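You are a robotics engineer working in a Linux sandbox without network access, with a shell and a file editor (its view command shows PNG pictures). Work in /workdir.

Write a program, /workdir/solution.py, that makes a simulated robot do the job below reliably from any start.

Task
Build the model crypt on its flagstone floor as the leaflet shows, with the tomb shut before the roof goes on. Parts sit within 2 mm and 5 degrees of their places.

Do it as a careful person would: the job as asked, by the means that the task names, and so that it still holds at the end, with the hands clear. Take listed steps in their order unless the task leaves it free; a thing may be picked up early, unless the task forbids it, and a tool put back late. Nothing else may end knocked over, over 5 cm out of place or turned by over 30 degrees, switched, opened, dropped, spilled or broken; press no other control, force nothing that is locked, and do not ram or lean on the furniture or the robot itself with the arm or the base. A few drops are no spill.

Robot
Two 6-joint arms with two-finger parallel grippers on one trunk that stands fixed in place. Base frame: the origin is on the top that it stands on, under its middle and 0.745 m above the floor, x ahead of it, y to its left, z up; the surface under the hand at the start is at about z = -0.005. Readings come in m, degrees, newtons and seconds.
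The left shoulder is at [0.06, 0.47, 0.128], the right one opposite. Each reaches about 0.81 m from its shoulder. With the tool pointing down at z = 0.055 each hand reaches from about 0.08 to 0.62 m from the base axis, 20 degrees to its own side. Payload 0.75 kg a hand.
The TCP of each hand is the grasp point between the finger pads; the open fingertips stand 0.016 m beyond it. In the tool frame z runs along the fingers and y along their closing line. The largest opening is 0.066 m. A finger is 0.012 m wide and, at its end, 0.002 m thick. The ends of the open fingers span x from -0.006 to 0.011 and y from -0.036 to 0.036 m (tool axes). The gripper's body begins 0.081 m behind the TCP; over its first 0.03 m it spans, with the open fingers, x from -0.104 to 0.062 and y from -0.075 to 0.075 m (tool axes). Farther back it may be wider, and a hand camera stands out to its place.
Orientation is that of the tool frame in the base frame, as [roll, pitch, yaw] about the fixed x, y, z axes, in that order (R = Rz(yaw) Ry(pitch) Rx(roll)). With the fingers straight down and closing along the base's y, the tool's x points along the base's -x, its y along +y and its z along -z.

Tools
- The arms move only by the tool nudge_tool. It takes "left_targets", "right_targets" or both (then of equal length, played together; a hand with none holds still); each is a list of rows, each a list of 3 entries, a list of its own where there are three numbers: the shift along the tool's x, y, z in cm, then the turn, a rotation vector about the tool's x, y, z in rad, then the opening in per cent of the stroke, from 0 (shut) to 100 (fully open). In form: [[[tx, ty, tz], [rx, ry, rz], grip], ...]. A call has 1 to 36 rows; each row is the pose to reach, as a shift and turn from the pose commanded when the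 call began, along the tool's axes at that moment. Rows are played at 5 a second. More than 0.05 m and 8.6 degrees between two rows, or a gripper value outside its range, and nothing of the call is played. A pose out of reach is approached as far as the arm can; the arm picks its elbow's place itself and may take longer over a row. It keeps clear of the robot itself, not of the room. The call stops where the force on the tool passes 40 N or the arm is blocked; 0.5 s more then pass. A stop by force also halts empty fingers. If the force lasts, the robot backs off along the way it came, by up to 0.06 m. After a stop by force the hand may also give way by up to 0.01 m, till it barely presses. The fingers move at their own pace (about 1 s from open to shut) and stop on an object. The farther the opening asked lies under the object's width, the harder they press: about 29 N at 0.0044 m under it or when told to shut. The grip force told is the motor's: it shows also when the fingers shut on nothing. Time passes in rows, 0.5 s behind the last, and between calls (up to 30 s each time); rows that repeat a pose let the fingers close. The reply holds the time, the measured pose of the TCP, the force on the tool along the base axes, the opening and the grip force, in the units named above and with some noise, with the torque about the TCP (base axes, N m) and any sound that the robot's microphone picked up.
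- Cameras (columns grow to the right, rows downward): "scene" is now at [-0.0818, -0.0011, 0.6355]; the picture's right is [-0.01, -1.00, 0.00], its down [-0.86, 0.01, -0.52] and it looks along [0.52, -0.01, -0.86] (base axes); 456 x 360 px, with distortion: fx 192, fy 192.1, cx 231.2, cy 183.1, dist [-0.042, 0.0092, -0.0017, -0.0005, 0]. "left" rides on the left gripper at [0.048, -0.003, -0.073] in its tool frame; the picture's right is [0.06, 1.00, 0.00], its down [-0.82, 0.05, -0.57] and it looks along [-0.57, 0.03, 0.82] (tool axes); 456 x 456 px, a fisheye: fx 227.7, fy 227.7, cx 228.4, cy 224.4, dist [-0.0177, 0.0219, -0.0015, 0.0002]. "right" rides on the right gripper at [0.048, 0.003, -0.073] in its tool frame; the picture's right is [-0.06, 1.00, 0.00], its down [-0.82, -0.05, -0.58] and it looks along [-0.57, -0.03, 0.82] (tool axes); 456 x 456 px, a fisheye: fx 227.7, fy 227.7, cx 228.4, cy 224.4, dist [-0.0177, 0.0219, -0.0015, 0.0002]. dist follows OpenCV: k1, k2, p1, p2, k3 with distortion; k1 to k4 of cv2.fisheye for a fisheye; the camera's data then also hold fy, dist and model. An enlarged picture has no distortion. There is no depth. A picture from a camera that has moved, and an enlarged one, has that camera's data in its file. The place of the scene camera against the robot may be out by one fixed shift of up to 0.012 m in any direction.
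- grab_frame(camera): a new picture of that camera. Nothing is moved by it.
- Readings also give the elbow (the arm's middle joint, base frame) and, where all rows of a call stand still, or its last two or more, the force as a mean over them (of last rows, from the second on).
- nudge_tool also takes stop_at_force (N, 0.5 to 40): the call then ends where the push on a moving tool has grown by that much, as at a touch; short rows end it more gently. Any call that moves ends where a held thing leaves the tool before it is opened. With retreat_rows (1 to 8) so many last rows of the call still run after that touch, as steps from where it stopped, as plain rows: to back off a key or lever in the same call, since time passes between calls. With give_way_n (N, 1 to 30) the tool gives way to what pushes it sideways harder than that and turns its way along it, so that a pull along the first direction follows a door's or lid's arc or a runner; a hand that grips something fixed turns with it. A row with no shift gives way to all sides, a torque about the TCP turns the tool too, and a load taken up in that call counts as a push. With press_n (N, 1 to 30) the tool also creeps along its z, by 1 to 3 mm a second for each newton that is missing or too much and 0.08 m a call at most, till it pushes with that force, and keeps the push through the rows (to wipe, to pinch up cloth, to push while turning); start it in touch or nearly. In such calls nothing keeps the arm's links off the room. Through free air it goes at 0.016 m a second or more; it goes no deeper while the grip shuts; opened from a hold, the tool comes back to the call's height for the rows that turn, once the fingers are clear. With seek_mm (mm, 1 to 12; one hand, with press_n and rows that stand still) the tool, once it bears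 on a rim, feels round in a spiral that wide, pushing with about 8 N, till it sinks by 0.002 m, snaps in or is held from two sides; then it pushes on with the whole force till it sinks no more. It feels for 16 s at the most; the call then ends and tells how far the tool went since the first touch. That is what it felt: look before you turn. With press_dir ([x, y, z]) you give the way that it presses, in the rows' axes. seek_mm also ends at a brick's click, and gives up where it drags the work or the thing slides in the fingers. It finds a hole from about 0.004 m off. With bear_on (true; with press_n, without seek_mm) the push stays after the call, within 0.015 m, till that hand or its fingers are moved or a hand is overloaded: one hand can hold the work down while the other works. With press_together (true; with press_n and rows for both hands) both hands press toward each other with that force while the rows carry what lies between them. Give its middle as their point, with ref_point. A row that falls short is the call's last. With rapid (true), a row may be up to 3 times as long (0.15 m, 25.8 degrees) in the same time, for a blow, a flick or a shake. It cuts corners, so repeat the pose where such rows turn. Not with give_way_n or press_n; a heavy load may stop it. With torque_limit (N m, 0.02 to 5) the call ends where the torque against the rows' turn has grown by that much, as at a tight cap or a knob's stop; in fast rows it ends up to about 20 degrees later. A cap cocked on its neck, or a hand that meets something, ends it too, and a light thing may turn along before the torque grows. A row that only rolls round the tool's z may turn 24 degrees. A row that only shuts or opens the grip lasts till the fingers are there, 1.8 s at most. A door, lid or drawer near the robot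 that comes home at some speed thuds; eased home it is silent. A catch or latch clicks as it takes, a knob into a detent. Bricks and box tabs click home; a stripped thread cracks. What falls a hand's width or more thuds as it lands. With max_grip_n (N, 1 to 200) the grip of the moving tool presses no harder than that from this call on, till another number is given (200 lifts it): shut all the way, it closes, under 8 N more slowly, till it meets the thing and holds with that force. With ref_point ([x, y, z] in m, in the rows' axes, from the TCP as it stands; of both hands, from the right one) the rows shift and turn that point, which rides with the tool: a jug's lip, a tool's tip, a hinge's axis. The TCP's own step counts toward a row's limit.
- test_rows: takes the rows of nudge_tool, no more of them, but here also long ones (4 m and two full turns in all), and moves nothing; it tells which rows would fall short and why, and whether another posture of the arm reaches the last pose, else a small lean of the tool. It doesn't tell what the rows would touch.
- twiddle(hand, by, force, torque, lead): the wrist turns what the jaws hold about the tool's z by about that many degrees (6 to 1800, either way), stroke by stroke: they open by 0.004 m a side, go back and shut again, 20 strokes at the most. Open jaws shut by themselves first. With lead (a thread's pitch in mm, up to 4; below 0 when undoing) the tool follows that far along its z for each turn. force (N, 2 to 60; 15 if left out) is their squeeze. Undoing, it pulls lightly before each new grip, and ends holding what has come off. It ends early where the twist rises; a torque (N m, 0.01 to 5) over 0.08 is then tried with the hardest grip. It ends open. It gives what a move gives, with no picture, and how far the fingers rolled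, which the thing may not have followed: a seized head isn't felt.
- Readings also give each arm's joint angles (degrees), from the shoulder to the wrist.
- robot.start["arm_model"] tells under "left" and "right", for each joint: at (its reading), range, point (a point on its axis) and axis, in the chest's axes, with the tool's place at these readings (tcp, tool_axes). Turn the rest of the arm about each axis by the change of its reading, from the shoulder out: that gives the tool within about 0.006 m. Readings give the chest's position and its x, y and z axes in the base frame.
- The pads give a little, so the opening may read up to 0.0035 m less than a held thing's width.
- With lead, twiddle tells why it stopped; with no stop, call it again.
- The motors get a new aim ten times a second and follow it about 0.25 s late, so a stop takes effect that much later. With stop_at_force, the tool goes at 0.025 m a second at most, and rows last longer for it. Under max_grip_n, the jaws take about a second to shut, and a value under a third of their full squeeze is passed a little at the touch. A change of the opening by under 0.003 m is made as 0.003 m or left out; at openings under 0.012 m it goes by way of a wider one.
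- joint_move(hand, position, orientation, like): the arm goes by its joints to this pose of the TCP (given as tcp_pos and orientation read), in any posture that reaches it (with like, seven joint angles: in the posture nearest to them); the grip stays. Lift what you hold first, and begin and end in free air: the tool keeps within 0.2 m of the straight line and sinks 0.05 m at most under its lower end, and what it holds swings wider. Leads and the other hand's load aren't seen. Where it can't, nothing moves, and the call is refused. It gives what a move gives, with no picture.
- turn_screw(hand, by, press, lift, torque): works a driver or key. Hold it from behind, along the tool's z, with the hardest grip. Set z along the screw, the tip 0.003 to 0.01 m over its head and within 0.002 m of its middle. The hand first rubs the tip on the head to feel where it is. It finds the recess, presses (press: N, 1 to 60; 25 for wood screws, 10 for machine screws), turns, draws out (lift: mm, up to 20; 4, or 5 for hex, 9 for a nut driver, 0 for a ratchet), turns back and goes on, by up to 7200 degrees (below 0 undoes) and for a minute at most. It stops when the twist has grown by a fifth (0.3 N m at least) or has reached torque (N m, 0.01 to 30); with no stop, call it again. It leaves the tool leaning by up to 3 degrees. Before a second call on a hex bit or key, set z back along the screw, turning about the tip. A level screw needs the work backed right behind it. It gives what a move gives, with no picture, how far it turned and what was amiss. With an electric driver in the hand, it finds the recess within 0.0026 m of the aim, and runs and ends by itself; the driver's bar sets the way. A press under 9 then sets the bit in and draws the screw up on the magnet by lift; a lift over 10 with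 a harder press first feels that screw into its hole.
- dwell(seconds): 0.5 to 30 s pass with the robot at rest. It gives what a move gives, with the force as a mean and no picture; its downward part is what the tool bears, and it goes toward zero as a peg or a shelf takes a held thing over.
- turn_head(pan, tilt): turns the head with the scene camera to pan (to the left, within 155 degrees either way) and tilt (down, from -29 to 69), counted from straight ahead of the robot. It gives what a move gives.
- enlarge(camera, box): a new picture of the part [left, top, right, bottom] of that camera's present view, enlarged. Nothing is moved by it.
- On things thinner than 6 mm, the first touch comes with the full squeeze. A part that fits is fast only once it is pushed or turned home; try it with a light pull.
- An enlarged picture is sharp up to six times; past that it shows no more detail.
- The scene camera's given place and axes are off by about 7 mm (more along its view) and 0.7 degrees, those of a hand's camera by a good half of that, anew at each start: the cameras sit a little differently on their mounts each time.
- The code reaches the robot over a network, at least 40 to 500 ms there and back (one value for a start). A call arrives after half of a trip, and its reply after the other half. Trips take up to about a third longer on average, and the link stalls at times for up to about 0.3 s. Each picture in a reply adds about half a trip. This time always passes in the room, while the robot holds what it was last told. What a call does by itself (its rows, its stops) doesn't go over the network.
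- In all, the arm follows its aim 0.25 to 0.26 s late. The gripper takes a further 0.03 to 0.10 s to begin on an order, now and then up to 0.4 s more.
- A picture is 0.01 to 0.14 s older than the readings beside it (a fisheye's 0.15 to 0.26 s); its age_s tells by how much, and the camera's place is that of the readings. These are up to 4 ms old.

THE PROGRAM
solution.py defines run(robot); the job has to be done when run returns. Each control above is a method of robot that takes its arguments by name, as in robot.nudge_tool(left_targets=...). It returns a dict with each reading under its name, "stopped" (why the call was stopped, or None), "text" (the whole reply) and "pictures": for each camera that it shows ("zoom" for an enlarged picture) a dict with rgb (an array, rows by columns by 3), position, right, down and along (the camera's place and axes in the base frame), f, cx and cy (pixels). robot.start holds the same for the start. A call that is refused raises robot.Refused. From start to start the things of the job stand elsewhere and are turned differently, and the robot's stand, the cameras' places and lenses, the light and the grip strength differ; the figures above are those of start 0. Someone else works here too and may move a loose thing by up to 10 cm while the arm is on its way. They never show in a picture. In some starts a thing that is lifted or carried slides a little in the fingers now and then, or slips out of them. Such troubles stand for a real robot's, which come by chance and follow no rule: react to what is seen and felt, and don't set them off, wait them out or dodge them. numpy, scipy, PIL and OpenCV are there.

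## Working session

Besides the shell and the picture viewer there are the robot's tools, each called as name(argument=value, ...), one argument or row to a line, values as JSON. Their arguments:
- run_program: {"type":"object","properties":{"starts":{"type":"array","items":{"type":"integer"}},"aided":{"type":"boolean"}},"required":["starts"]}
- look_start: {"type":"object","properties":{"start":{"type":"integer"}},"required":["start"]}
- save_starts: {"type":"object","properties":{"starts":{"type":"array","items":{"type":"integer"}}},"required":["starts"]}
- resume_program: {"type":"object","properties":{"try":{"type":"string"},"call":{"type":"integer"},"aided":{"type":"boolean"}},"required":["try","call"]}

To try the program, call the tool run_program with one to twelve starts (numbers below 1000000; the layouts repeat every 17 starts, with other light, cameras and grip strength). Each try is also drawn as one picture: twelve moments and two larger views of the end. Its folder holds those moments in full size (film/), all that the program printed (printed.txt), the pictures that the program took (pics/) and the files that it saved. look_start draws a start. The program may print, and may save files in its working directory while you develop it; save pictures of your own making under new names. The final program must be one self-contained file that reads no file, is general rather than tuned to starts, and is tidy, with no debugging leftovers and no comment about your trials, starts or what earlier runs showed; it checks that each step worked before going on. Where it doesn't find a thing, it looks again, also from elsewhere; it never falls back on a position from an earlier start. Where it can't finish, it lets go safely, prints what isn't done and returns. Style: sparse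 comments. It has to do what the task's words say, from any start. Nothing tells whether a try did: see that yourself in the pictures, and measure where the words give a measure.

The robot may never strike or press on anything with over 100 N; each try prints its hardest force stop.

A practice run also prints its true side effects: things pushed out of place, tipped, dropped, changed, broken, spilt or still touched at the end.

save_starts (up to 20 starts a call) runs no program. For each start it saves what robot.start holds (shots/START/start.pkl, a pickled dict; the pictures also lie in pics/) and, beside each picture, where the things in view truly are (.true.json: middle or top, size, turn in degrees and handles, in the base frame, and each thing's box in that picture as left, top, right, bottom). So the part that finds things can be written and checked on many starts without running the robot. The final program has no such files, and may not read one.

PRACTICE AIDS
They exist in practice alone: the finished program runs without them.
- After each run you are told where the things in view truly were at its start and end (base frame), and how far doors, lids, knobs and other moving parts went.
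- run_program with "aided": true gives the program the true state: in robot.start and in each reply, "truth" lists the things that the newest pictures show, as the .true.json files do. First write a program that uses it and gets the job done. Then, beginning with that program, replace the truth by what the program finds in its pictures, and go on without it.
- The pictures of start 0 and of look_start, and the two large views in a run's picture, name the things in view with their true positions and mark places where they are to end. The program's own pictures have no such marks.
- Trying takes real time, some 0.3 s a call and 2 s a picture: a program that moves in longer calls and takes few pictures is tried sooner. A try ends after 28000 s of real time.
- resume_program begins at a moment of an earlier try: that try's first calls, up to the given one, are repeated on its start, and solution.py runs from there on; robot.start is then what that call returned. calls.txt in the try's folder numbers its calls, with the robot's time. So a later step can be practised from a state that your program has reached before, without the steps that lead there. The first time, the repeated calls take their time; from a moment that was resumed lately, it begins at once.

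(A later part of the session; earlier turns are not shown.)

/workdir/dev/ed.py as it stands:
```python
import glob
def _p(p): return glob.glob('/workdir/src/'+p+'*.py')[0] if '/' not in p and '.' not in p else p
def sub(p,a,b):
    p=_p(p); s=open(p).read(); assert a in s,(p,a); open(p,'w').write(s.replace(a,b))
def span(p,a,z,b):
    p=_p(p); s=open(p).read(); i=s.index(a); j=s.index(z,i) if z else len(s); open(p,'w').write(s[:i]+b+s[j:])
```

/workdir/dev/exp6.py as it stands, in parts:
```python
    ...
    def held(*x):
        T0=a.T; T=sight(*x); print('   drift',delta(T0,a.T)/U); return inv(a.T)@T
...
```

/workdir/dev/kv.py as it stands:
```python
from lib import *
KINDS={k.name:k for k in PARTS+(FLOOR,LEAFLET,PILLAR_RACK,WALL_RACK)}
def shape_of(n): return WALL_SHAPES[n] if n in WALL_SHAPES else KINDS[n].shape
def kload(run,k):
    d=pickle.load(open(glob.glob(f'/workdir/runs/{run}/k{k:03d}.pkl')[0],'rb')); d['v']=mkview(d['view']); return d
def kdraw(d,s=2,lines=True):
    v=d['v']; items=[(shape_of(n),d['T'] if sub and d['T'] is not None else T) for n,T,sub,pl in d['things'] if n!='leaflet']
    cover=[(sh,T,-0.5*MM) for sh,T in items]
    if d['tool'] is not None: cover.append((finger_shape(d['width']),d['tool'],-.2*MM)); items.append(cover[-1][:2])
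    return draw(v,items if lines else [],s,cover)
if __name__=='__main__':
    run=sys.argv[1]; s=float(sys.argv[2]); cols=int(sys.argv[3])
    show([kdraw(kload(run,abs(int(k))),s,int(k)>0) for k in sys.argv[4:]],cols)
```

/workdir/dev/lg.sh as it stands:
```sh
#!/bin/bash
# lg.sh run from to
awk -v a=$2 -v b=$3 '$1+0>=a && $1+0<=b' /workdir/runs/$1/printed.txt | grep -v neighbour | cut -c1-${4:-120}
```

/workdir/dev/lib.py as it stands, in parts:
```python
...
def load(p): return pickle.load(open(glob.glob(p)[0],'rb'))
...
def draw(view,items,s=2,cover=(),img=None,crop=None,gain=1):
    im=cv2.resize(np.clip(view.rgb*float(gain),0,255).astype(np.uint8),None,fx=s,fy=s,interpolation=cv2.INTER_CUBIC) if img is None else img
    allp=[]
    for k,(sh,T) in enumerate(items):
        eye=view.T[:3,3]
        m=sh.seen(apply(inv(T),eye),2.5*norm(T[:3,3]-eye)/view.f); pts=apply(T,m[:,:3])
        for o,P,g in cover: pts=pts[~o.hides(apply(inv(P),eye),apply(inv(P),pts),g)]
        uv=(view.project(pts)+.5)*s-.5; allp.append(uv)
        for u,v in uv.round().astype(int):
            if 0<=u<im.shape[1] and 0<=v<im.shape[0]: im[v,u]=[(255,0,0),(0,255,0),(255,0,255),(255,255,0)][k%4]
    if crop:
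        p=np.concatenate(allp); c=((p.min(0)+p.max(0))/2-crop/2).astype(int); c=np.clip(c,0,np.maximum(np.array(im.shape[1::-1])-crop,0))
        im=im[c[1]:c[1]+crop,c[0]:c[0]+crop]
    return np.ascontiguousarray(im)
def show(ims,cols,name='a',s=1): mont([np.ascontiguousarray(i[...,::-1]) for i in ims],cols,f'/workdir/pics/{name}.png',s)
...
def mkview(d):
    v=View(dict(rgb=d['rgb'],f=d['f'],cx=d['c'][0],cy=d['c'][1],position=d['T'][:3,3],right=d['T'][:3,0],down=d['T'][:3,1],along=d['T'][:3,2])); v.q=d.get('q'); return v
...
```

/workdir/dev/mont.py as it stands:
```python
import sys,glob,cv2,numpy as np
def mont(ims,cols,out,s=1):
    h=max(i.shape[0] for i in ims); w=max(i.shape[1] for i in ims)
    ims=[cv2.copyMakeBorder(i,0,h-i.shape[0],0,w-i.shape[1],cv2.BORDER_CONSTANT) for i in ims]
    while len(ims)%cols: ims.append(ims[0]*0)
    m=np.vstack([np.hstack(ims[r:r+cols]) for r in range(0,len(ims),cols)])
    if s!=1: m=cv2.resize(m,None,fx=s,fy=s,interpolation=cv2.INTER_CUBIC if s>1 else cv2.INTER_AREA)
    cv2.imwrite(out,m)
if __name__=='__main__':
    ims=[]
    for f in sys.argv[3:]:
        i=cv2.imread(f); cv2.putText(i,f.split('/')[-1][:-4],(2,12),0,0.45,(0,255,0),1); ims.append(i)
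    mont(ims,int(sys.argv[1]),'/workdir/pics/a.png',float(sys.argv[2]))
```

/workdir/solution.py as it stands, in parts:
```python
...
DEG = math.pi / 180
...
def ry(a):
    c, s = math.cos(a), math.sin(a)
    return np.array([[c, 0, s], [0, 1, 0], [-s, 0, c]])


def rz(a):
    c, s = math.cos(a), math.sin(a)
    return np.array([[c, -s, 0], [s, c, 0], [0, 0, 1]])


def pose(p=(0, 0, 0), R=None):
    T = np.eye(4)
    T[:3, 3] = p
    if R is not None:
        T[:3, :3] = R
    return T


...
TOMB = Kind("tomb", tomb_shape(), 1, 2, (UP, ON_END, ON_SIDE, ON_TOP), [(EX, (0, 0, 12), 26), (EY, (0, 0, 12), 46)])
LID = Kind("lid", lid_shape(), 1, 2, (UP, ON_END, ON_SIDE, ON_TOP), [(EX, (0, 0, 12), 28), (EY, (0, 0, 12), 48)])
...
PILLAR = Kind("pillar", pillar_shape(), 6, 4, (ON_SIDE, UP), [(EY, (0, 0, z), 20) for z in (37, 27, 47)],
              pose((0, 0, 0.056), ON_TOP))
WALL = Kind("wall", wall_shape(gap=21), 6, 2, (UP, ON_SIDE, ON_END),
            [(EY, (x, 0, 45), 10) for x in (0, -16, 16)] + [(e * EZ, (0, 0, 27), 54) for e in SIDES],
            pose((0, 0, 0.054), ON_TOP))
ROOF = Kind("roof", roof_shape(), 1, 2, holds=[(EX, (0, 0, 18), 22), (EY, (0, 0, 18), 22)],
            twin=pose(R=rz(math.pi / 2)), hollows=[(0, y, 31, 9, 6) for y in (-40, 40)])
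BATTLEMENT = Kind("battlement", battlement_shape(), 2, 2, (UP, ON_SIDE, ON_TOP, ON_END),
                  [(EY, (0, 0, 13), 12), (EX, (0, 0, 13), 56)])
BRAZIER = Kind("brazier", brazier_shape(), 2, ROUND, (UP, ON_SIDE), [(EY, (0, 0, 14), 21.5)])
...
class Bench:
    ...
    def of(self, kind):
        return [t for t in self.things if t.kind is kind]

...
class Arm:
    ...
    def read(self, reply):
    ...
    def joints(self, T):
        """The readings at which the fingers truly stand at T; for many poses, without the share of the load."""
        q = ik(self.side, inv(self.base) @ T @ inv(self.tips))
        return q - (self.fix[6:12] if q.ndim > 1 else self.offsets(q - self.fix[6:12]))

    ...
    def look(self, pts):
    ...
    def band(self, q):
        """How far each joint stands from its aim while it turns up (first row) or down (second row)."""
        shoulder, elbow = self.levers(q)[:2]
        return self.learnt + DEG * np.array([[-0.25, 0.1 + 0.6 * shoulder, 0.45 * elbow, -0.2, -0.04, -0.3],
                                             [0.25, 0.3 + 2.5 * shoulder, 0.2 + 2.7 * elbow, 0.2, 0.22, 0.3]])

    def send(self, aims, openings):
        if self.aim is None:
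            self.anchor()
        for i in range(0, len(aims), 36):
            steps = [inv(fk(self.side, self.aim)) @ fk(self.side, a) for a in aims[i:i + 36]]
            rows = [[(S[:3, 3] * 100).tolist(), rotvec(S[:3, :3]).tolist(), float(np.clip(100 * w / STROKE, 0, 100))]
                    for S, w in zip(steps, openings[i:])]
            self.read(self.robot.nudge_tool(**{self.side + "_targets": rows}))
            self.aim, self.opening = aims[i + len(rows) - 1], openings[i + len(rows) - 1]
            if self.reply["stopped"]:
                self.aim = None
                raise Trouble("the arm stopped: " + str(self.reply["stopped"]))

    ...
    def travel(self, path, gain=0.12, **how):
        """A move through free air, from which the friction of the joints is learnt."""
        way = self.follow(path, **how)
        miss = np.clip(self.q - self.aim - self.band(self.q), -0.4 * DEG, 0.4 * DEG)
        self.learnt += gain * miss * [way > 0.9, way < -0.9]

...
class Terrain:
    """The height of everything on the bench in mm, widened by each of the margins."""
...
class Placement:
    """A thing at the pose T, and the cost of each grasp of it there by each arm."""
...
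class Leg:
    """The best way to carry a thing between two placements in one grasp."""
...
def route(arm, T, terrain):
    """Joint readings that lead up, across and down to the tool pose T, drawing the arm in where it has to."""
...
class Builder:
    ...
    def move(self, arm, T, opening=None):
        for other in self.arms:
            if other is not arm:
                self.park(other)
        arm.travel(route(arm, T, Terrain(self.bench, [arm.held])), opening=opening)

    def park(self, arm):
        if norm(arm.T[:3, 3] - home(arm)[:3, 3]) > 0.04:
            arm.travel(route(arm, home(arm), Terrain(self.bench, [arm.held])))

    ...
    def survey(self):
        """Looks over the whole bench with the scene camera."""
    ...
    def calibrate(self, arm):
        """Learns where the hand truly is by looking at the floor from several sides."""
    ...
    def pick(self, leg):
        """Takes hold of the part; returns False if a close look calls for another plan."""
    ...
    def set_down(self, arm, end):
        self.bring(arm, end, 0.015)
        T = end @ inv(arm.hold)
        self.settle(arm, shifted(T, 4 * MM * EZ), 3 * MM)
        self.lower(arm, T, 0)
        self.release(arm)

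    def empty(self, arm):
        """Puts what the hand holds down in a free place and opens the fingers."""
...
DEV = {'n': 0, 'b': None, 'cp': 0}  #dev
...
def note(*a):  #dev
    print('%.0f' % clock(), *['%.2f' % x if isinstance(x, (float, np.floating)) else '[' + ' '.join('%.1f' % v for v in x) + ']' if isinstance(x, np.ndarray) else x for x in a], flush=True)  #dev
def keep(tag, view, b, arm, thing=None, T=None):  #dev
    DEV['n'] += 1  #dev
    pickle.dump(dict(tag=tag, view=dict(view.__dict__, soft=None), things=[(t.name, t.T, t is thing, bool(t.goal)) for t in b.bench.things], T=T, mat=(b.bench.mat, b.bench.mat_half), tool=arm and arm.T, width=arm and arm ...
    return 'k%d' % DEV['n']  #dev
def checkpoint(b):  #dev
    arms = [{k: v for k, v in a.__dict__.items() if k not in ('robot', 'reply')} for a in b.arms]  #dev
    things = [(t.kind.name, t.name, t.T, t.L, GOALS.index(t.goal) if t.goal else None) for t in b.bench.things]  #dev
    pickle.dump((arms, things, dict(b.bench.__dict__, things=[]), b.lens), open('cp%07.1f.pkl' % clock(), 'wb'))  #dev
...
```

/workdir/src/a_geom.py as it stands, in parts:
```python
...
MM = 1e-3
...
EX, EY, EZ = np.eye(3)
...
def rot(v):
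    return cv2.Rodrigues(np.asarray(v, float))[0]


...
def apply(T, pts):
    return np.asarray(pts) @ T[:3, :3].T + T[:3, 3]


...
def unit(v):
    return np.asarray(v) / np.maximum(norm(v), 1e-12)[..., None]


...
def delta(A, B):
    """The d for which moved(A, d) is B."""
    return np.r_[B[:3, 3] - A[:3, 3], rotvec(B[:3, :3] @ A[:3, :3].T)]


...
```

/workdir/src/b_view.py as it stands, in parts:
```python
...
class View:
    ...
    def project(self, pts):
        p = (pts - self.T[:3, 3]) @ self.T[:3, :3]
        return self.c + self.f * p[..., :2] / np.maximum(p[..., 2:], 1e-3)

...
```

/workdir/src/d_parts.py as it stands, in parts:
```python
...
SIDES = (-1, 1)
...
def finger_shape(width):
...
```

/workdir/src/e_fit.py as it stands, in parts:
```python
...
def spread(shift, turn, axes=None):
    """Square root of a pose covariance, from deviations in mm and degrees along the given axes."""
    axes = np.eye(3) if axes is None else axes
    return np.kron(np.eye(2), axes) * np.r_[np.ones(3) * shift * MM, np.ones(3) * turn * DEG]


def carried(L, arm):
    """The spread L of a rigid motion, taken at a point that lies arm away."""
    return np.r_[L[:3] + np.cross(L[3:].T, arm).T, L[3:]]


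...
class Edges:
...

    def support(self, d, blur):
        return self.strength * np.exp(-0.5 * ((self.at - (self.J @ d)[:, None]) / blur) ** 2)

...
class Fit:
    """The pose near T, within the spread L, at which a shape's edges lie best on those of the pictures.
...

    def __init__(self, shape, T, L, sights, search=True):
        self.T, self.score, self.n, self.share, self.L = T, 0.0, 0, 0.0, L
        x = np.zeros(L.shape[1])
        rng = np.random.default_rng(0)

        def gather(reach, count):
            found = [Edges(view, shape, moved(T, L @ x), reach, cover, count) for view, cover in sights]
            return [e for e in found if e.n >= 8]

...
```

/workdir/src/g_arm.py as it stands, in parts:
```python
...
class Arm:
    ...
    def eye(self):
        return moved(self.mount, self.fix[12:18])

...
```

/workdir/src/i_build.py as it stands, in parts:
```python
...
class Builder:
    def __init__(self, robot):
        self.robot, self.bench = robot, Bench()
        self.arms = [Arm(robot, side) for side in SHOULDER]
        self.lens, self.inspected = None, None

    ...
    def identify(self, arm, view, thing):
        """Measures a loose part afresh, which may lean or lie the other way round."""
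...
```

View /workdir/pics/a.png

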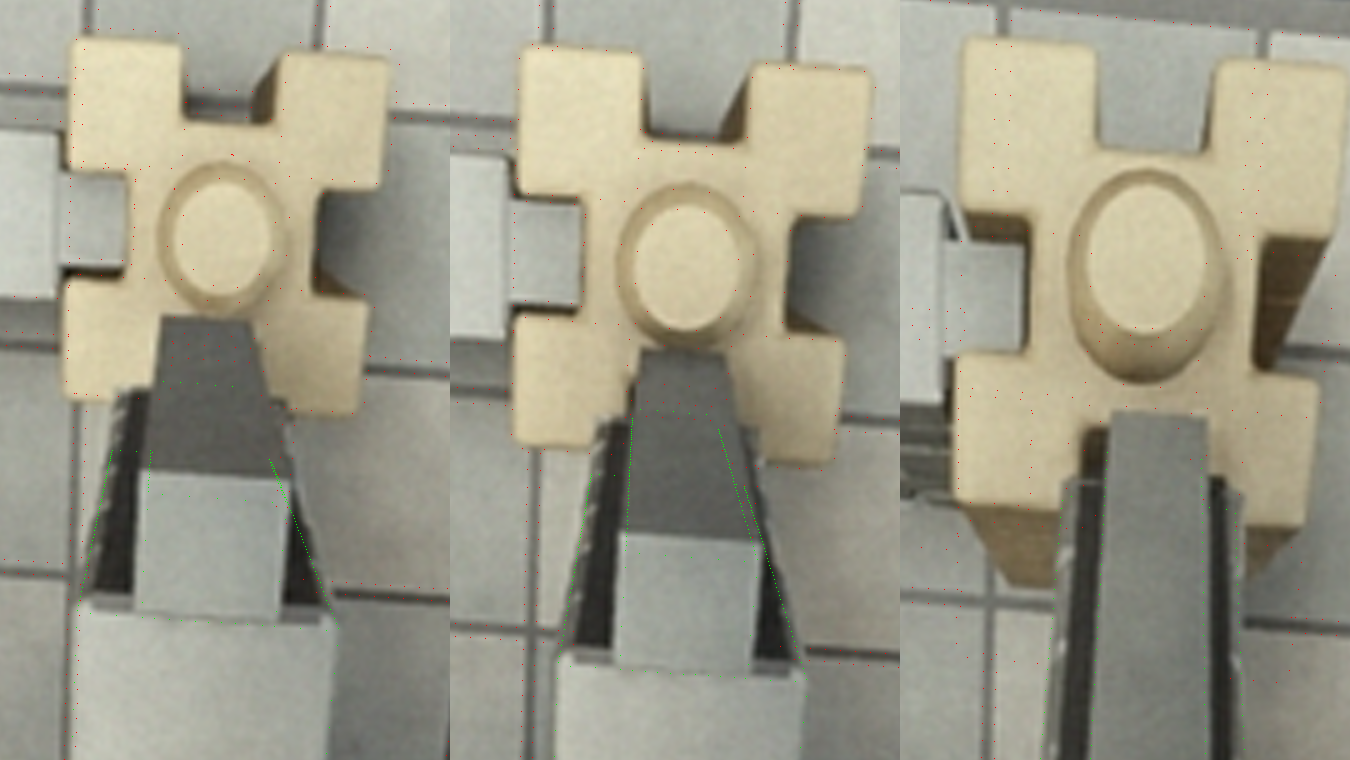

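```bash
cd /workdir/dev && python3 - <<'E'
import json,glob
d=json.load(open(glob.glob('/workdir/shots/13/pics/*scene*.true.json')[0]))
for t in (d if isinstance(d,list) else d.get('things',d))[:9]: print(t)
E
cat > t1.py <<'E'
from kv import *
import os
for run in ('014_start103','014_start102','015_start102','015_start103'):
    out=[]
    for f in sorted(glob.glob(f'../runs/{run}/k*.pkl')):
        d=pickle.load(open(f,'rb')); s=[t for t in d['things'] if t[2]]
        if s and 'wall' in s[0][0]: out.append(f[-7:-4].lstrip('0')+d['tag'][0]+s[0][0][0])
    print(run,' '.join(out))
E
python3 t1.py
```

```text
{'name': 'crypt floor', 'centre': [0.315, -0.089, 0.009], 'size': [0.22, 0.15, 0.016], 'yaw': -6.0, 'tilt': 0, 'foot_top_z': [0.001, 0.017], 'box': [207, 155, 252, 213]}
{'name': 'crypt pillar', 'centre': [0.213, 0.229, 0.043], 'size': [0.02, 0.02, 0.07], 'yaw': -90.0, 'tilt': 0, 'foot_top_z': [0.008, 0.078], 'box': [124, 213, 138, 227]}
{'name': 'crypt pillar', 'centre': [0.121, -0.029, 0.002], 'size': [0.02, 0.02, 0.07], 'yaw': -162.0, 'tilt': 90, 'foot_top_z': [-0.008, 0.012], 'box': [215, 229, 229, 250]}
{'name': 'crypt pillar', 'centre': [0.193, 0.085, 0.036], 'size': [0.02, 0.02, 0.07], 'yaw': -106.0, 'tilt': 0, 'foot_top_z': [0.001, 0.071], 'box': [175, 212, 186, 226]}
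{'name': 'crypt pillar', 'centre': [0.157, 0.128, 0.027], 'size': [0.02, 0.02, 0.07], 'yaw': 132.0, 'tilt': 0, 'foot_top_z': [-0.008, 0.062], 'box': [160, 227, 175, 241]}
{'name': 'crypt pillar', 'centre': [0.168, 0.177, 0.014], 'size': [0.02, 0.02, 0.07], 'yaw': 0.0, 'tilt': 60, 'foot_top_z': [-0.012, 0.04], 'box': [147, 223, 158, 247]}
{'name': 'crypt pillar', 'centre': [0.267, 0.125, 0.043], 'size': [0.02, 0.02, 0.07], 'yaw': -90.0, 'tilt': 0, 'foot_top_z': [0.008, 0.078], 'box': [160, 192, 171, 206]}
{'name': 'plain wall', 'centre': [0.45, 0.156, 0.034], 'size': [0.067, 0.01, 0.054], 'yaw': -90.0, 'tilt': 0, 'foot_top_z': [0.007, 0.061], 'box': [146, 152, 168, 164]}
{'name': 'window wall', 'centre': [0.318, -0.273, 0.034], 'size': [0.067, 0.01, 0.054], 'yaw': -90.0, 'tilt': 0, 'foot_top_z': [0.007, 0.061], 'box': [271, 162, 291, 175]}
014_start103 30ip 31hp 32hp 33hp 34sp 35iw 36hw 37sw 38iw 39hw 40sw 41ip 42hp 43hp 44hp 45sp 46ib 47hb 48sb 49ib 50hb 52ib 53hb 55ib 56hb
014_start102 30iw 31hw 32sw 33ip 34hp 35sp 36ip 37hp 38hp 39hp 40hp 41hp 43ip 44hp 45hp 46hp 47sp 48ip 49hp 50hp 52iw 53hw
015_start102 29iw 30hw 31sw 32ip 33hp 34sp 35ip 36hp 37hp 38hp 39hp 40hp 42ip 43hp 44sp 45iw 46hw 47sw 48ib 49hb 50hb 51hb 52hb 53hb 55ib 56hb 57sb 58id 59hd 60hd 61hd 62hd 63hd 65id 66hd 67id 68hd 69sd
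015_start103 29ip 30hp 31sp 32iw 33hw 34hw 35sw 36iw 37hw 38hw 39hw 40hw 41hw 43iw 44hw 45sw 46iw 47hw 48hw 49hw 50sw 51iw 52hw 53hw 55ip 56hp 57sp 58iw 59hw 60iw 61hw 62sw 63ib 64hb 65sb 66id 67hd 68hd 69hd 70hd 71hd
```

```bash
cd /workdir/dev && python3 - <<'E'
from ed import *
sub('/workdir/dev/lib.py',"im[v,u]=[","im[v:v+2,u:u+2]=[")
sub('/workdir/dev/kv.py',"if __name__",'''def subject(d): return [t for t in d['things'] if t[2]][0]
def kcover(d):
    return [(shape_of(n),T,-1.5*MM if n in KINDS and KINDS[n].hollows else 0) for n,T,sub,pl in d['things'] if not sub]+[(finger_shape(d['width']),d['tool'],.7*MM)]
def kcrop(d,size=480,T=None,shape=None):
    v=d['v']; sh=shape or shape_of(subject(d)[0]); T=d['T'] if T is None else T
    uv=v.project(apply(T,sh.vertices)); s=size/(np.ptp(uv,axis=0).max()+40)
    im=draw(v,[(sh,T)],s,[(a,b,-.3*MM) for a,b,c in kcover(d)],crop=size)
    return np.pad(im,((0,size-im.shape[0]),(0,size-im.shape[1]),(0,0)))
if __name__''')
E
cat > t1.py <<'E'
from kv import *
show([kcrop(kload(r,k),500) for r,k in (('015_start102',30),('015_start102',49),('015_start102',59),('015_start103',37),('015_start103',67),('015_start102',35))],3)
E
rm -f ../pics/a.png; python3 t1.py
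```

```text
(no output)
```

View /workdir/pics/a.png

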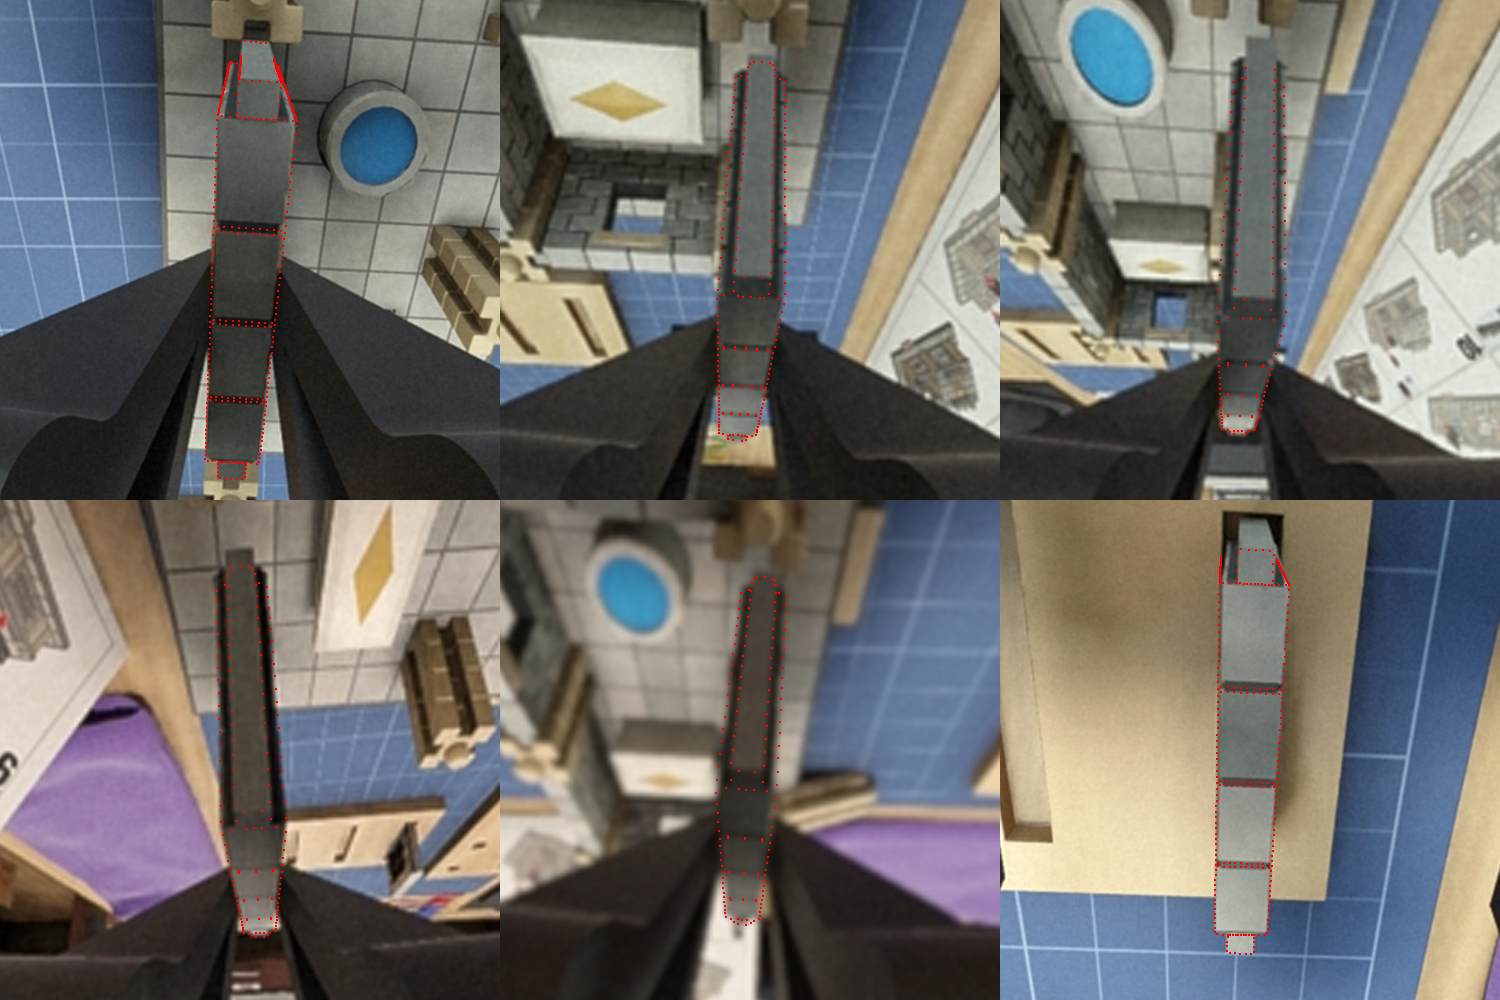

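```bash
cd /workdir/dev && cut -c1-200 exp6.py | tail -42; ls ../runs/013_start107
```

```text
        if f.score>.45: a.learn(v,f.T,FT,f.L)
    print(a.fix[12:18]/U,norm(a.doubt)[12:18]/U)
    def sight(sh,T,L,tag,r=None):
        v=a.look(ball(apply(T,sh.middle),sh.radius*1.1) if r is None else r); f=Fit(sh,T,L,[(v,[(finger_shape(a.width),a.T,1.5*MM)])])
        print('  ',tag,'%.2f'%f.score,f.n,delta(T,f.T)/U,norm(f.L)/U); keep(tag,v,a,f.T); return f.T
    def held(*x):
        T0=a.T; T=sight(*x); print('   drift',delta(T0,a.T)/U); return inv(a.T)@T
    def job(name,sh,T,gz,gyaw,tilt,op,goal,sym,depth):
        print(name)
        c=[T@pose([0,0,gz*MM],rz((gyaw+k*sym)*DEG)@ry((180-tilt)*DEG))@pose([-.0055,0,-.016]) for k in range(360//sym)]
        key=lambda X: 99 if a.joints(X) is None else abs(wrap(yaw_of(X)+math.pi-a.joints(X)[0]))
        G=inv(T)@min(c,key=key)
        a.opening=STROKE; go(a,shifted(T@G,[0,0,.05]))
        T=sight(sh,T,spread(3,[1,1,2]),name+' hover')
        a.follow(a.line(a.T,T@G),.012,op*MM,2); print('   miss',delta(T@G,a.T)/U)
        T=sight(sh,T,spread(1.5,1),name+' down'); H=inv(a.T)@T
        a.grip(0,6); print('   width',a.width,a.reply['left_gripper_force'],delta(T@G,a.T)/U)
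        a.follow(a.line(a.T,shifted(a.T,[0,0,.04])),.01,rest=2)
        H=held(sh,a.T@H,spread(1.5,3),name+' held'); print('   H',delta(inv(G),H)/U)
        go(a,pose([.17,.06,.42],rz(-115*DEG)@ry(65*DEG)),.2)
        keep(name+' under',enlarge(robot,'scene',lens,ST,ball(apply(a.T@H,sh.middle),.04)),a,a.T@H)
        goal=min((FT@goal@pose(R=rz(k*sym*DEG)) for k in range(360//sym)),key=lambda X:key(X@G))
        go(a,shifted(goal@inv(H),[0,0,(depth+8)*MM]))
        for up in (2,-99):
            H=held(sh,a.T@H,spread(1,2),name+' over'); print('   H',delta(inv(G),H)/U)
            X=sight(F,FT,spread(1.5,.5),'floor',ball(goal[:3,3],.07))@inv(FT)@goal; print('   off',delta(X,a.T@H)/U)
            a.follow(a.line(a.T,shifted(X@inv(H),[0,0,max(depth+up,-2)*MM])),.003,rest=2); print('   off',delta(X,a.T@H)/U,a.reply['left_ft_force'])
        for rad in (1,2,3,4):
            if delta(X,a.T@H)[2]<1.5*MM: break
            C=shifted(X@inv(H),[0,0,delta(X,a.T@H)[2]-.003])
            a.follow([a.joints(shifted(C,rz(t)@EX*rad*MM)) for t in np.arange(0,6.4,.8)]+[a.joints(C)],.001*rad,rest=2); print('   wig',rad,delta(X,a.T@H)/U,a.reply['left_ft_force'])
            a.follow(a.line(a.T,shifted(X@inv(H),[0,0,-2*MM])),.003,rest=2); print('   off',delta(X,a.T@H)/U,a.reply['left_ft_force'])
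        H=held(sh,a.T@H,spread(1,2),name+' in'); print('   H',delta(inv(G),H)/U)
        a.grip(op*MM,4); a.follow(a.line(a.T,shifted(a.T,[0,0,.05])),.01,rest=2)
        sight(sh,X,spread(1,2),name+' after')
    job('tomb',tomb_shape(),P['tomb'][0]@pose([0,0,-.01]),10,90,15,40,pose([-.04,0,-.004]),180,4)
    job('well',well_shape(),P['well'][0]@pose([0,0,-.011]),11,0,25,46,pose([.04,0,-.004]),30,4)
    job('lid',lid_shape(),P['lid'][0]@pose([0,0,-.0095]),11,90,25,42,pose([-.04,0,.009]),180,7)
    for i,x,tilt in ((2,80,20),(4,0,45)):
        job('pillar',pillar_shape(),P['pillar'][i]@pose([0,0,-.028]),36,0,tilt,34,pose([-x*MM,.04,0]),90,7)
    job('wall',wall_shape(OPENINGS['barred']),P['barred'][0]@pose([0,0,-.027]),48,0,25,24,pose([-.04,.04,0]),180,56)
    print(' '*2000)
calls.txt
film
film.png
o.pkl
pics
printed.txt
solution.py
```

```bash
cd /workdir/dev && cat > t1.py <<'E'
from kv import *
V=load('../runs/013_start107/o.pkl')
print([v[0] for v in V if 'under' in v[0]])
ims=[]
for v in V:
    if v[0] in('wall under','pillar under','lid under'):
        im=v[1]['rgb']; print(im.shape); ims.append(cv2.resize(im,None,fx=1.6,fy=1.6,interpolation=cv2.INTER_CUBIC))
show(ims,2)
E
rm -f ../pics/a.png; python3 t1.py
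```

```text
[]Traceback (most recent call last):
  File "/workdir/dev/t1.py", line 8, in <module>
    show(ims,2)
    ~~~~^^^^^^^
  File "/workdir/dev/lib.py", line 24, in show
    def show(ims,cols,name='a',s=1): mont([np.ascontiguousarray(i[...,::-1]) for i in ims],cols,f'/workdir/pics/{name}.png',s)
                                     ~~~~^^^^^^^^^^^^^^^^^^^^^^^^^^^^^^^^^^^^^^^^^^^^^^^^^^^^^^^^^^^^^^^^^^^^^^^^^^^^^^^^^^^^^
  File "/workdir/dev/mont.py", line 3, in mont
    h=max(i.shape[0] for i in ims); w=max(i.shape[1] for i in ims)
ValueError: max() iterable argument is empty
```

View /workdir/pics/a.png

```text
The path /workdir/pics/a.png does not exist. Please provide a valid path.
```

```bash
cd /workdir/dev && python3 - <<'E'
from ed import *
sub('g_arm',"""            self.read(self.robot.nudge_tool(**{self.side + "_targets": rows}))
""","""            before = (self.q, self.aim)  #dev
            self.read(self.robot.nudge_tool(**{self.side + "_targets": rows}))
            moves(self, before, aims[i:i + 36])  #dev
""")
sub('z_dev',"def checkpoint(b):","""def moves(a, before, aims):  #dev
    import sys; names = [sys._getframe(k).f_code.co_name for k in (2, 3, 4)]  #dev
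    pickle.dump(dict(side=a.side, q0=before[0], aim0=before[1], aims=np.array(aims), q=a.q, learnt=a.learnt.copy(), band=a.band(a.q), clock=a.reply['clock'], by=names, force=a.reply[a.side + '_ft_force'], torque=a.reply[a.side + '_torque'], held=a.held and a.held.name), open('moves.pkl', 'ab'))  #dev
def checkpoint(b):""")
E
cat > exp7.py <<'E'
def run(robot):
    b=Builder(robot); DEV['b']=b
    b.survey()
    for a in b.arms[::-1]: b.calibrate(a)
    for kind in (WALL,ROOF,BATTLEMENT,BRAZIER,LID,PILLAR,TOMB):
      try:
        thing=b.bench.of(kind)[0]
        st=Placement(kind,thing.T,b.arms,Terrain(b.bench,[thing]))
        leg=Leg(thing,b.arms,st,st)
        if not b.pick(leg): continue
        a=leg.arm; o=[x for x in b.arms if x is not a][0]; s=1 if a.side=='right' else -1
        back=a.T@a.hold
        P=np.array([.27,0,.17])
        for n,roll in enumerate((0,90,45)):
            R=rz(s*80*DEG)@ry(128*DEG)@rz(roll*DEG)
            T=pose(P-R@apply(a.hold,kind.shape.middle),R)
            if n: a.travel([a.joints(T)])
            else:
                b.move(a,T)
                R=rz(-s*85*DEG)@ry(122*DEG)
                o.travel(route(o,pose(P-R@(0.03,0,0.085+kind.shape.radius*.7),R),Terrain(b.bench,[thing])))
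            pts=apply(a.T@a.hold,kind.shape.vertices); pts=pts.mean(0)+1.2*(pts-pts.mean(0))
            thing.T=a.T@a.hold
            note(kind.name,roll,keep('own',a.look(pts),b,a,thing,thing.T),keep('other',o.look(pts),b,a,thing,thing.T))
        b.park(o)
        b.set_down(a,back)
      except Trouble as e: print(e); [b.empty(a) for a in b.arms]
    print(' '*2000)
E
cd .. && cat src/*.py dev/exp7.py > solution.py && python3 -c "import solution"
```

```text
(no output)
```

run_program(
  starts=[102],
)

```text
start 102: the program ran to its end; ended at 302 s after 156 calls; force stops 0; side effects: none; picture: runs/016_start102/film.png
truly, at the start (base frame, m): crypt floor middle [0.428, 0.026, 0.008], turned 89.0 degrees; crypt pillar middle [0.286, 0.022, 0.036], turned 66.0 degrees; crypt pillar middle [0.143, 0.215, 0.001], turned -32.0 degrees; crypt pillar middle [0.24, -0.036, 0.036], turned -88.0 degrees; crypt pillar middle [0.282, 0.321, 0.043], turned -88.0 degrees; crypt pillar middle [0.24, 0.136, 0.01], turned 36.0 degrees; crypt pillar middle [0.184, 0.104, 0.027], turned 97.0 degrees; plain wall middle [0.467, 0.255, 0.033], turned -88.0 degrees; window wall middle [0.351, -0.179, 0.033], turned -88.0 degrees; window wall middle [0.418, 0.254, 0.033], turned -88.0 degrees; plain wall middle [0.301, -0.18, 0.033], turned -88.0 degrees; barred wall middle [0.368, 0.252, 0.033], turned -88.0 degrees; door wall middle [0.251, -0.182, 0.033], turned -88.0 degrees; stone tomb middle [0.323, 0.386, 0.01], turned -88.0 degrees; tomb lid middle [0.47, 0.43, 0.01], turned -170.0 degrees; stone well middle [0.099, 0.324, 0.002], turned 124.0 degrees
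truly, at the end (base frame, m): crypt floor middle [0.428, 0.026, 0.008], turned 89.0 degrees; crypt pillar middle [0.286, 0.022, 0.036], turned 66.0 degrees; crypt pillar middle [0.144, 0.214, 0.001], turned -32.0 degrees; crypt pillar middle [0.24, -0.036, 0.036], turned -88.0 degrees; crypt pillar middle [0.282, 0.321, 0.043], turned -88.0 degrees; crypt pillar middle [0.24, 0.136, 0.01], turned 36.0 degrees; crypt pillar middle [0.184, 0.104, 0.027], turned 97.0 degrees; plain wall middle [0.467, 0.255, 0.033], turned -88.0 degrees; window wall middle [0.356, -0.233, 0.033], turned -110.0 degrees; window wall middle [0.418, 0.254, 0.033], turned -88.0 degrees; plain wall middle [0.309, -0.215, 0.033], turned -110.0 degrees; barred wall middle [0.368, 0.252, 0.033], turned -88.0 degrees; door wall middle [0.262, -0.198, 0.033], turned -111.0 degrees; stone tomb middle [0.323, 0.386, 0.01], turned -88.0 degrees; stone well middle [0.099, 0.324, 0.002], turned 124.0 degrees; crypt roof middle [0.465, -0.244, 0.018], turned -1.0 degrees
[0.5 0.0 0.6 -0.4 0.1 0.1] k29
259   neighbour pillar rack 0.89 0.08 [-0.1 -0.6 0.4 -0.0 0.0 -0.1]
262   down 0 0.70 [0.6 0.4 -0.4 0.1 -0.2 -0.1] [1.5 0.4 -0.3 0.2 0.1 0.3]
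264   grip 24.80 [0.9 -0.0 0.3 0.0 -0.3 0.4]
274 tomb 0 k30 k31
278 tomb 90 k32 k33
281 tomb 45 k34 k35
293   hold [0.77, 0.77] 0.85 [0.9 0.1 0.2 -0.0 1.6 -0.0] [0.1 0.2 0.2 0.7 0.3 0.1] k36
294   settle [1.0 -0.1 1.1 -0.1 0.1 -0.1]
296   lower -0.94 [0.3 -0.1 1.4 0.0 -0.1 0.1]
297   lower -2.94 [0.4 -0.0 1.2 -0.1 -0.5 0.1]
```

```bash
cd /workdir && grep -v 'cal \|tips\|settle\|lower' runs/016_start102/printed.txt | cut -c1-130 | head -50
```

```text
9 survey 23 {} []
110 identify window wall 0.49 [0.23] 0.97 [9.5 4.0 -1.7 3.7 -9.3 1.6] k2
the window wall is not where it was
113 identify roof 0.67 [0.68, 0.54] 0.96 [1.4 -0.3 -2.6 -0.4 -0.3 -0.0] k3
116   down 0 0.75 [-0.1 0.1 0.7 0.3 -0.1 0.0] [0.6 0.2 0.6 0.1 -0.1 0.3]
118   grip 21.20 [0.2 0.8 -0.1 -0.1 -0.2 0.2]
127 roof 0 k4 k5
132 roof 90 k6 k7
134 roof 45 k8 k9
144   hold [0.75, 0.75] 0.66 [-0.2 -0.1 -1.1 0.0 -0.2 -0.0] [0.0 0.0 0.1 0.2 0.2 0.1] k10
155 identify battlement 0.29 [0.32] 1.00 [-1.4 2.8 3.4 12.0 -7.3 -3.6] k11
the battlement is not where it was
160 identify brazier 0.58 [0.58] 1.00 [0.5 0.6 1.1 0.3 -0.0 -0.1] k12
163   down 0 0.26 [1.9 -0.5 1.2 1.2 1.0 -0.4] [2.2 0.8 4.5 0.6 -0.7 0.2]
the brazier is not between the fingers
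171 identify lid 0.59 [0.59] 1.00 [1.2 1.6 0.9 -0.4 0.8 -0.1] k13
174   down 0 0.51 [0.1 0.2 -0.5 -0.7 0.0 -0.0] [1.2 -0.2 1.4 -0.1 -0.4 0.1]
177   grip 27.00 [0.2 0.6 -0.3 -0.0 -0.7 0.1]
187 lid 0 k14 k15
192 lid 90 k16 k17
194 lid 45 k18 k19
205   hold [0.31, 0.6] 0.95 [-2.2 0.1 13.2 5.0 0.0 0.9] [0.2 0.1 0.2 0.4 0.6 0.1] k20
the arm stopped: stopped in row 1 (left hand): the held thing left the tool; the commanded pose is now the measured one
213 identify pillar 0.69 [0.69, 0.68] 1.00 [-0.9 -0.6 -1.4 1.2 2.2 0.2] k21
217   down 0 0.66 [0.0 -0.2 -0.7 -0.5 0.4 -0.1] [0.2 -0.8 0.5 -0.2 -0.4 -0.0]
219   grip 19.10 [0.2 -0.7 0.9 0.5 -0.6 0.1]
228 pillar 0 k22 k23
232 pillar 90 k24 k25
235 pillar 45 k26 k27
245   hold [0.56, 0.56] 0.97 [-0.1 -0.0 -0.5 -0.3 -0.1 0.2] [0.3 0.3 1.1 1.4 1.3 0.4] k28
259 identify tomb 0.85 [0.85] 1.00 [0.5 0.0 0.6 -0.4 0.1 0.1] k29
259   neighbour pillar rack 0.89 0.08 [-0.1 -0.6 0.4 -0.0 0.0 -0.1]
262   down 0 0.70 [0.6 0.4 -0.4 0.1 -0.2 -0.1] [1.5 0.4 -0.3 0.2 0.1 0.3]
264   grip 24.80 [0.9 -0.0 0.3 0.0 -0.3 0.4]
274 tomb 0 k30 k31
278 tomb 90 k32 k33
281 tomb 45 k34 k35
293   hold [0.77, 0.77] 0.85 [0.9 0.1 0.2 -0.0 1.6 -0.0] [0.1 0.2 0.2 0.7 0.3 0.1] k36
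                                                                                                                                  
```

```bash
cd /workdir/dev && rm -f ../pics/a.png; python3 kv.py 016_start102 0.85 4 2 11 12 -20 5 7 15 17 23 25 31 33
```

```text
(no output)
```

View /workdir/pics/a.png

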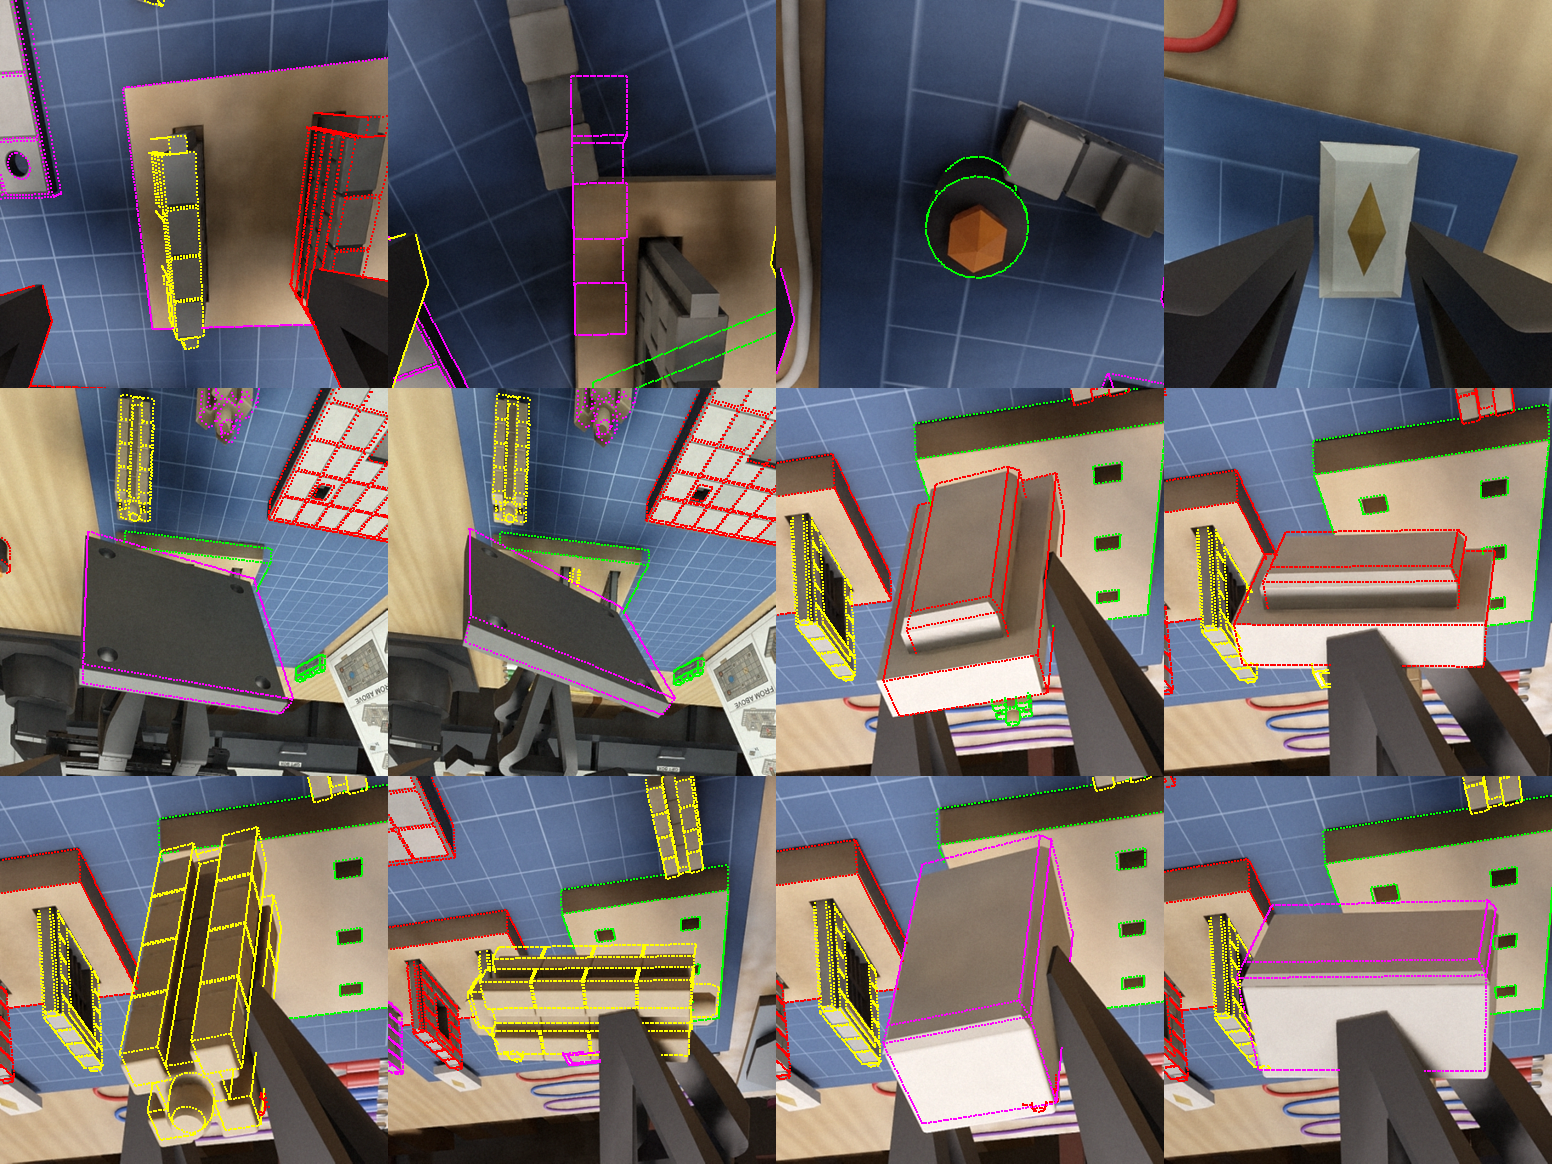

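```bash
cd /workdir/dev
python3 - <<'E'
from ed import *
sub('e_fit','''    def support(self, d, blur):''','''    def even_out(self):
        """Gives more weight to the few marks that alone tell something about the pose."""
        leverage = np.sum(self.J @ np.linalg.pinv(self.J.T * self.weight @ self.J, 1e-9) * self.J, 1)
        weight = self.weight * np.clip(leverage / np.median(leverage), 0.7, 8)
        self.weight = weight * self.weight.sum() / weight.sum()
        return self

    def support(self, d, blur):''')
sub('e_fit','def __init__(self, shape, T, L, sights, search=True):','def __init__(self, shape, T, L, sights, search=True, even=False):')
sub('e_fit','return [e for e in found if e.n >= 8]','return [e.even_out() if even else e for e in found if e.n >= 8]')
E
cat > t1.py <<'E'
from kv import *
def levelled(kind,T):
    up=max((s*e for e in np.eye(3) for s in SIDES),key=lambda u:T[2,:3]@u); w=T[:3,:3]@up
    R=rot(unit(np.cross(w,EZ))*math.acos(min(w[2],1)))@T[:3,:3]
    return pose(apply(T,kind.shape.middle),R)@pose(-kind.shape.middle)
for run in ('016_start102','015_start102','015_start103'):
    for f in sorted(glob.glob(f'../runs/{run}/k*.pkl')):
        d=pickle.load(open(f,'rb')); s=[t for t in d['things'] if t[2]]
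        if s and 'wall' in s[0][0] and d['tag']=='identify':
            d['v']=mkview(d['view']); sh=shape_of(s[0][0]); T=levelled(WALL,s[0][1]); S=[(d['v'],kcover(d))]
            a=Fit(sh,T,spread((3.5,3.5,1.5),(.4,.4,2.5)),S,even=True)
            b=Fit(sh,a.T,carried(spread(2,3),-a.T[:3,:3]@sh.middle),S,even=True)
            print(run[:3],f[-7:-4],'%.2f %.2f'%(a.score,b.score),(delta(T,a.T)/U).round(1),(delta(a.T,b.T)/U).round(1),'%.1f'%(a.T[2,3]/MM))
E
python3 t1.py
```

```text
016 002 0.51 0.52 [-1.7  1.  -2.1  0.   0.   1.3] [-1.9  0.8 -0.5  0.8  2.   0.1] 9.3
015 029 0.58 0.58 [-0.9 -0.2 -0.9  0.3 -0.1 -0.7] [ 0.4  0.3  0.2  0.4 -0.5  0.1] 9.7
015 032 0.55 0.54 [ 0.7 -0.5 -0.7  0.1 -0.1  0.1] [-0.   0.1 -0.2  0.1  0.  -0. ] 9.6
015 035 0.55 0.54 [-1.  -0.4 -1.5 -0.2 -0.2  0.8] [-0.3 -0.3 -0.3 -0.4  0.4 -0. ] 8.6
015 042 0.59 0.63 [-3.2  7.1 -2.4  0.1  0.1  0.6] [-0.2 -0.1 -0.1 -0.1  0.3 -0. ] 3.5
015 045 0.44 0.50 [-2.3 -0.3 -1.6 -0.  -0.   1.4] [ 1.3  1.4 -1.1  1.2 -1.3  0. ] 9.8
015 048 0.67 0.66 [-3.6 -0.8  1.8 -0.   0.2  0.3] [-0.   0.1  0.2 -0.   0.  -0. ] 9.2
015 055 0.51 0.50 [ 0.1 -0.5 -0.9  0.  -0.  -0.3] [-1.2  0.8 -0.3  0.9  1.3 -0. ] 3.2
015 058 0.53 0.54 [ 4.7  0.5 -2.4  0.1  0.2 -1.1] [-0.1 -0.  -0.3  0.2  0.2 -0. ] 8.8
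015 065 0.56 0.56 [-0.4 -1.7  0.2 -0.1  0.1 -0. ] [-0.  0. -0. -0.  0.  0.] 27.5
015 067 0.56 0.56 [ 1.9  3.3  1.5  0.3 -0.   0.3] [ 0.   0.   0.1  0.   0.  -0. ] -5.0
015 029 0.54 0.54 [ 2.   0.1 -1.1  0.   0.   0.6] [-0.2  0.1 -0.   0.1  0.2  0. ] 9.2
015 032 0.58 0.58 [ 0.5 -0.8 -1.  -0.2 -0.2 -0.4] [ 0.  -0.4 -0.3 -0.3 -0.   0. ] 9.3
015 036 0.57 0.57 [-1.8  1.2 -1.7 -0.   0.2  1.2] [-0.   0.4 -0.3  0.2  0.1  0.1] 9.6
015 043 0.59 0.59 [-2.5  1.3 -1.8 -0.1 -0.   0.3] [-0. -0. -0. -0. -0. -0.] 25.3
015 046 0.58 0.57 [-0.7 -0.3 -0.9 -0.   0.  -0.2] [-0.3 -0.5 -0.4 -0.3  0.3 -0. ] 16.8
015 051 0.29 0.35 [ 5.  -7.1  0.4  0.2  0.2  1.5] [-0.4  2.7 -1.1  7.7  0.4  0.3] 16.1
015 055 0.51 0.51 [-2.3 -0.2 -3.4 -0.2  0.2  0.7] [-0.7 -1.   0.8 -0.7  0.7  0. ] 7.9
015 058 0.31 0.33 [-4.6 -2.8 -2.2  0.7 -0.   1.9] [-0.4 -0.8 -4.  -4.7  0.5  0.3] 14.9
015 060 0.57 0.57 [-0.7  6.  -1.2  0.6 -0.4 -0.4] [-0.  -0.  -0.3  0.1 -0.1 -0. ] -8.0
015 063 0.58 0.58 [-0.4 -0.2  0.6  0.2 -0.2  0.2] [ 0.   0.3  0.2  0.3 -0.   0. ] 8.4
015 066 0.54 0.56 [-3.3  1.2 -3.8  0.2 -0.   0.7] [-0.   0.5 -0.6  0.7  0.  -0. ] 7.5
```

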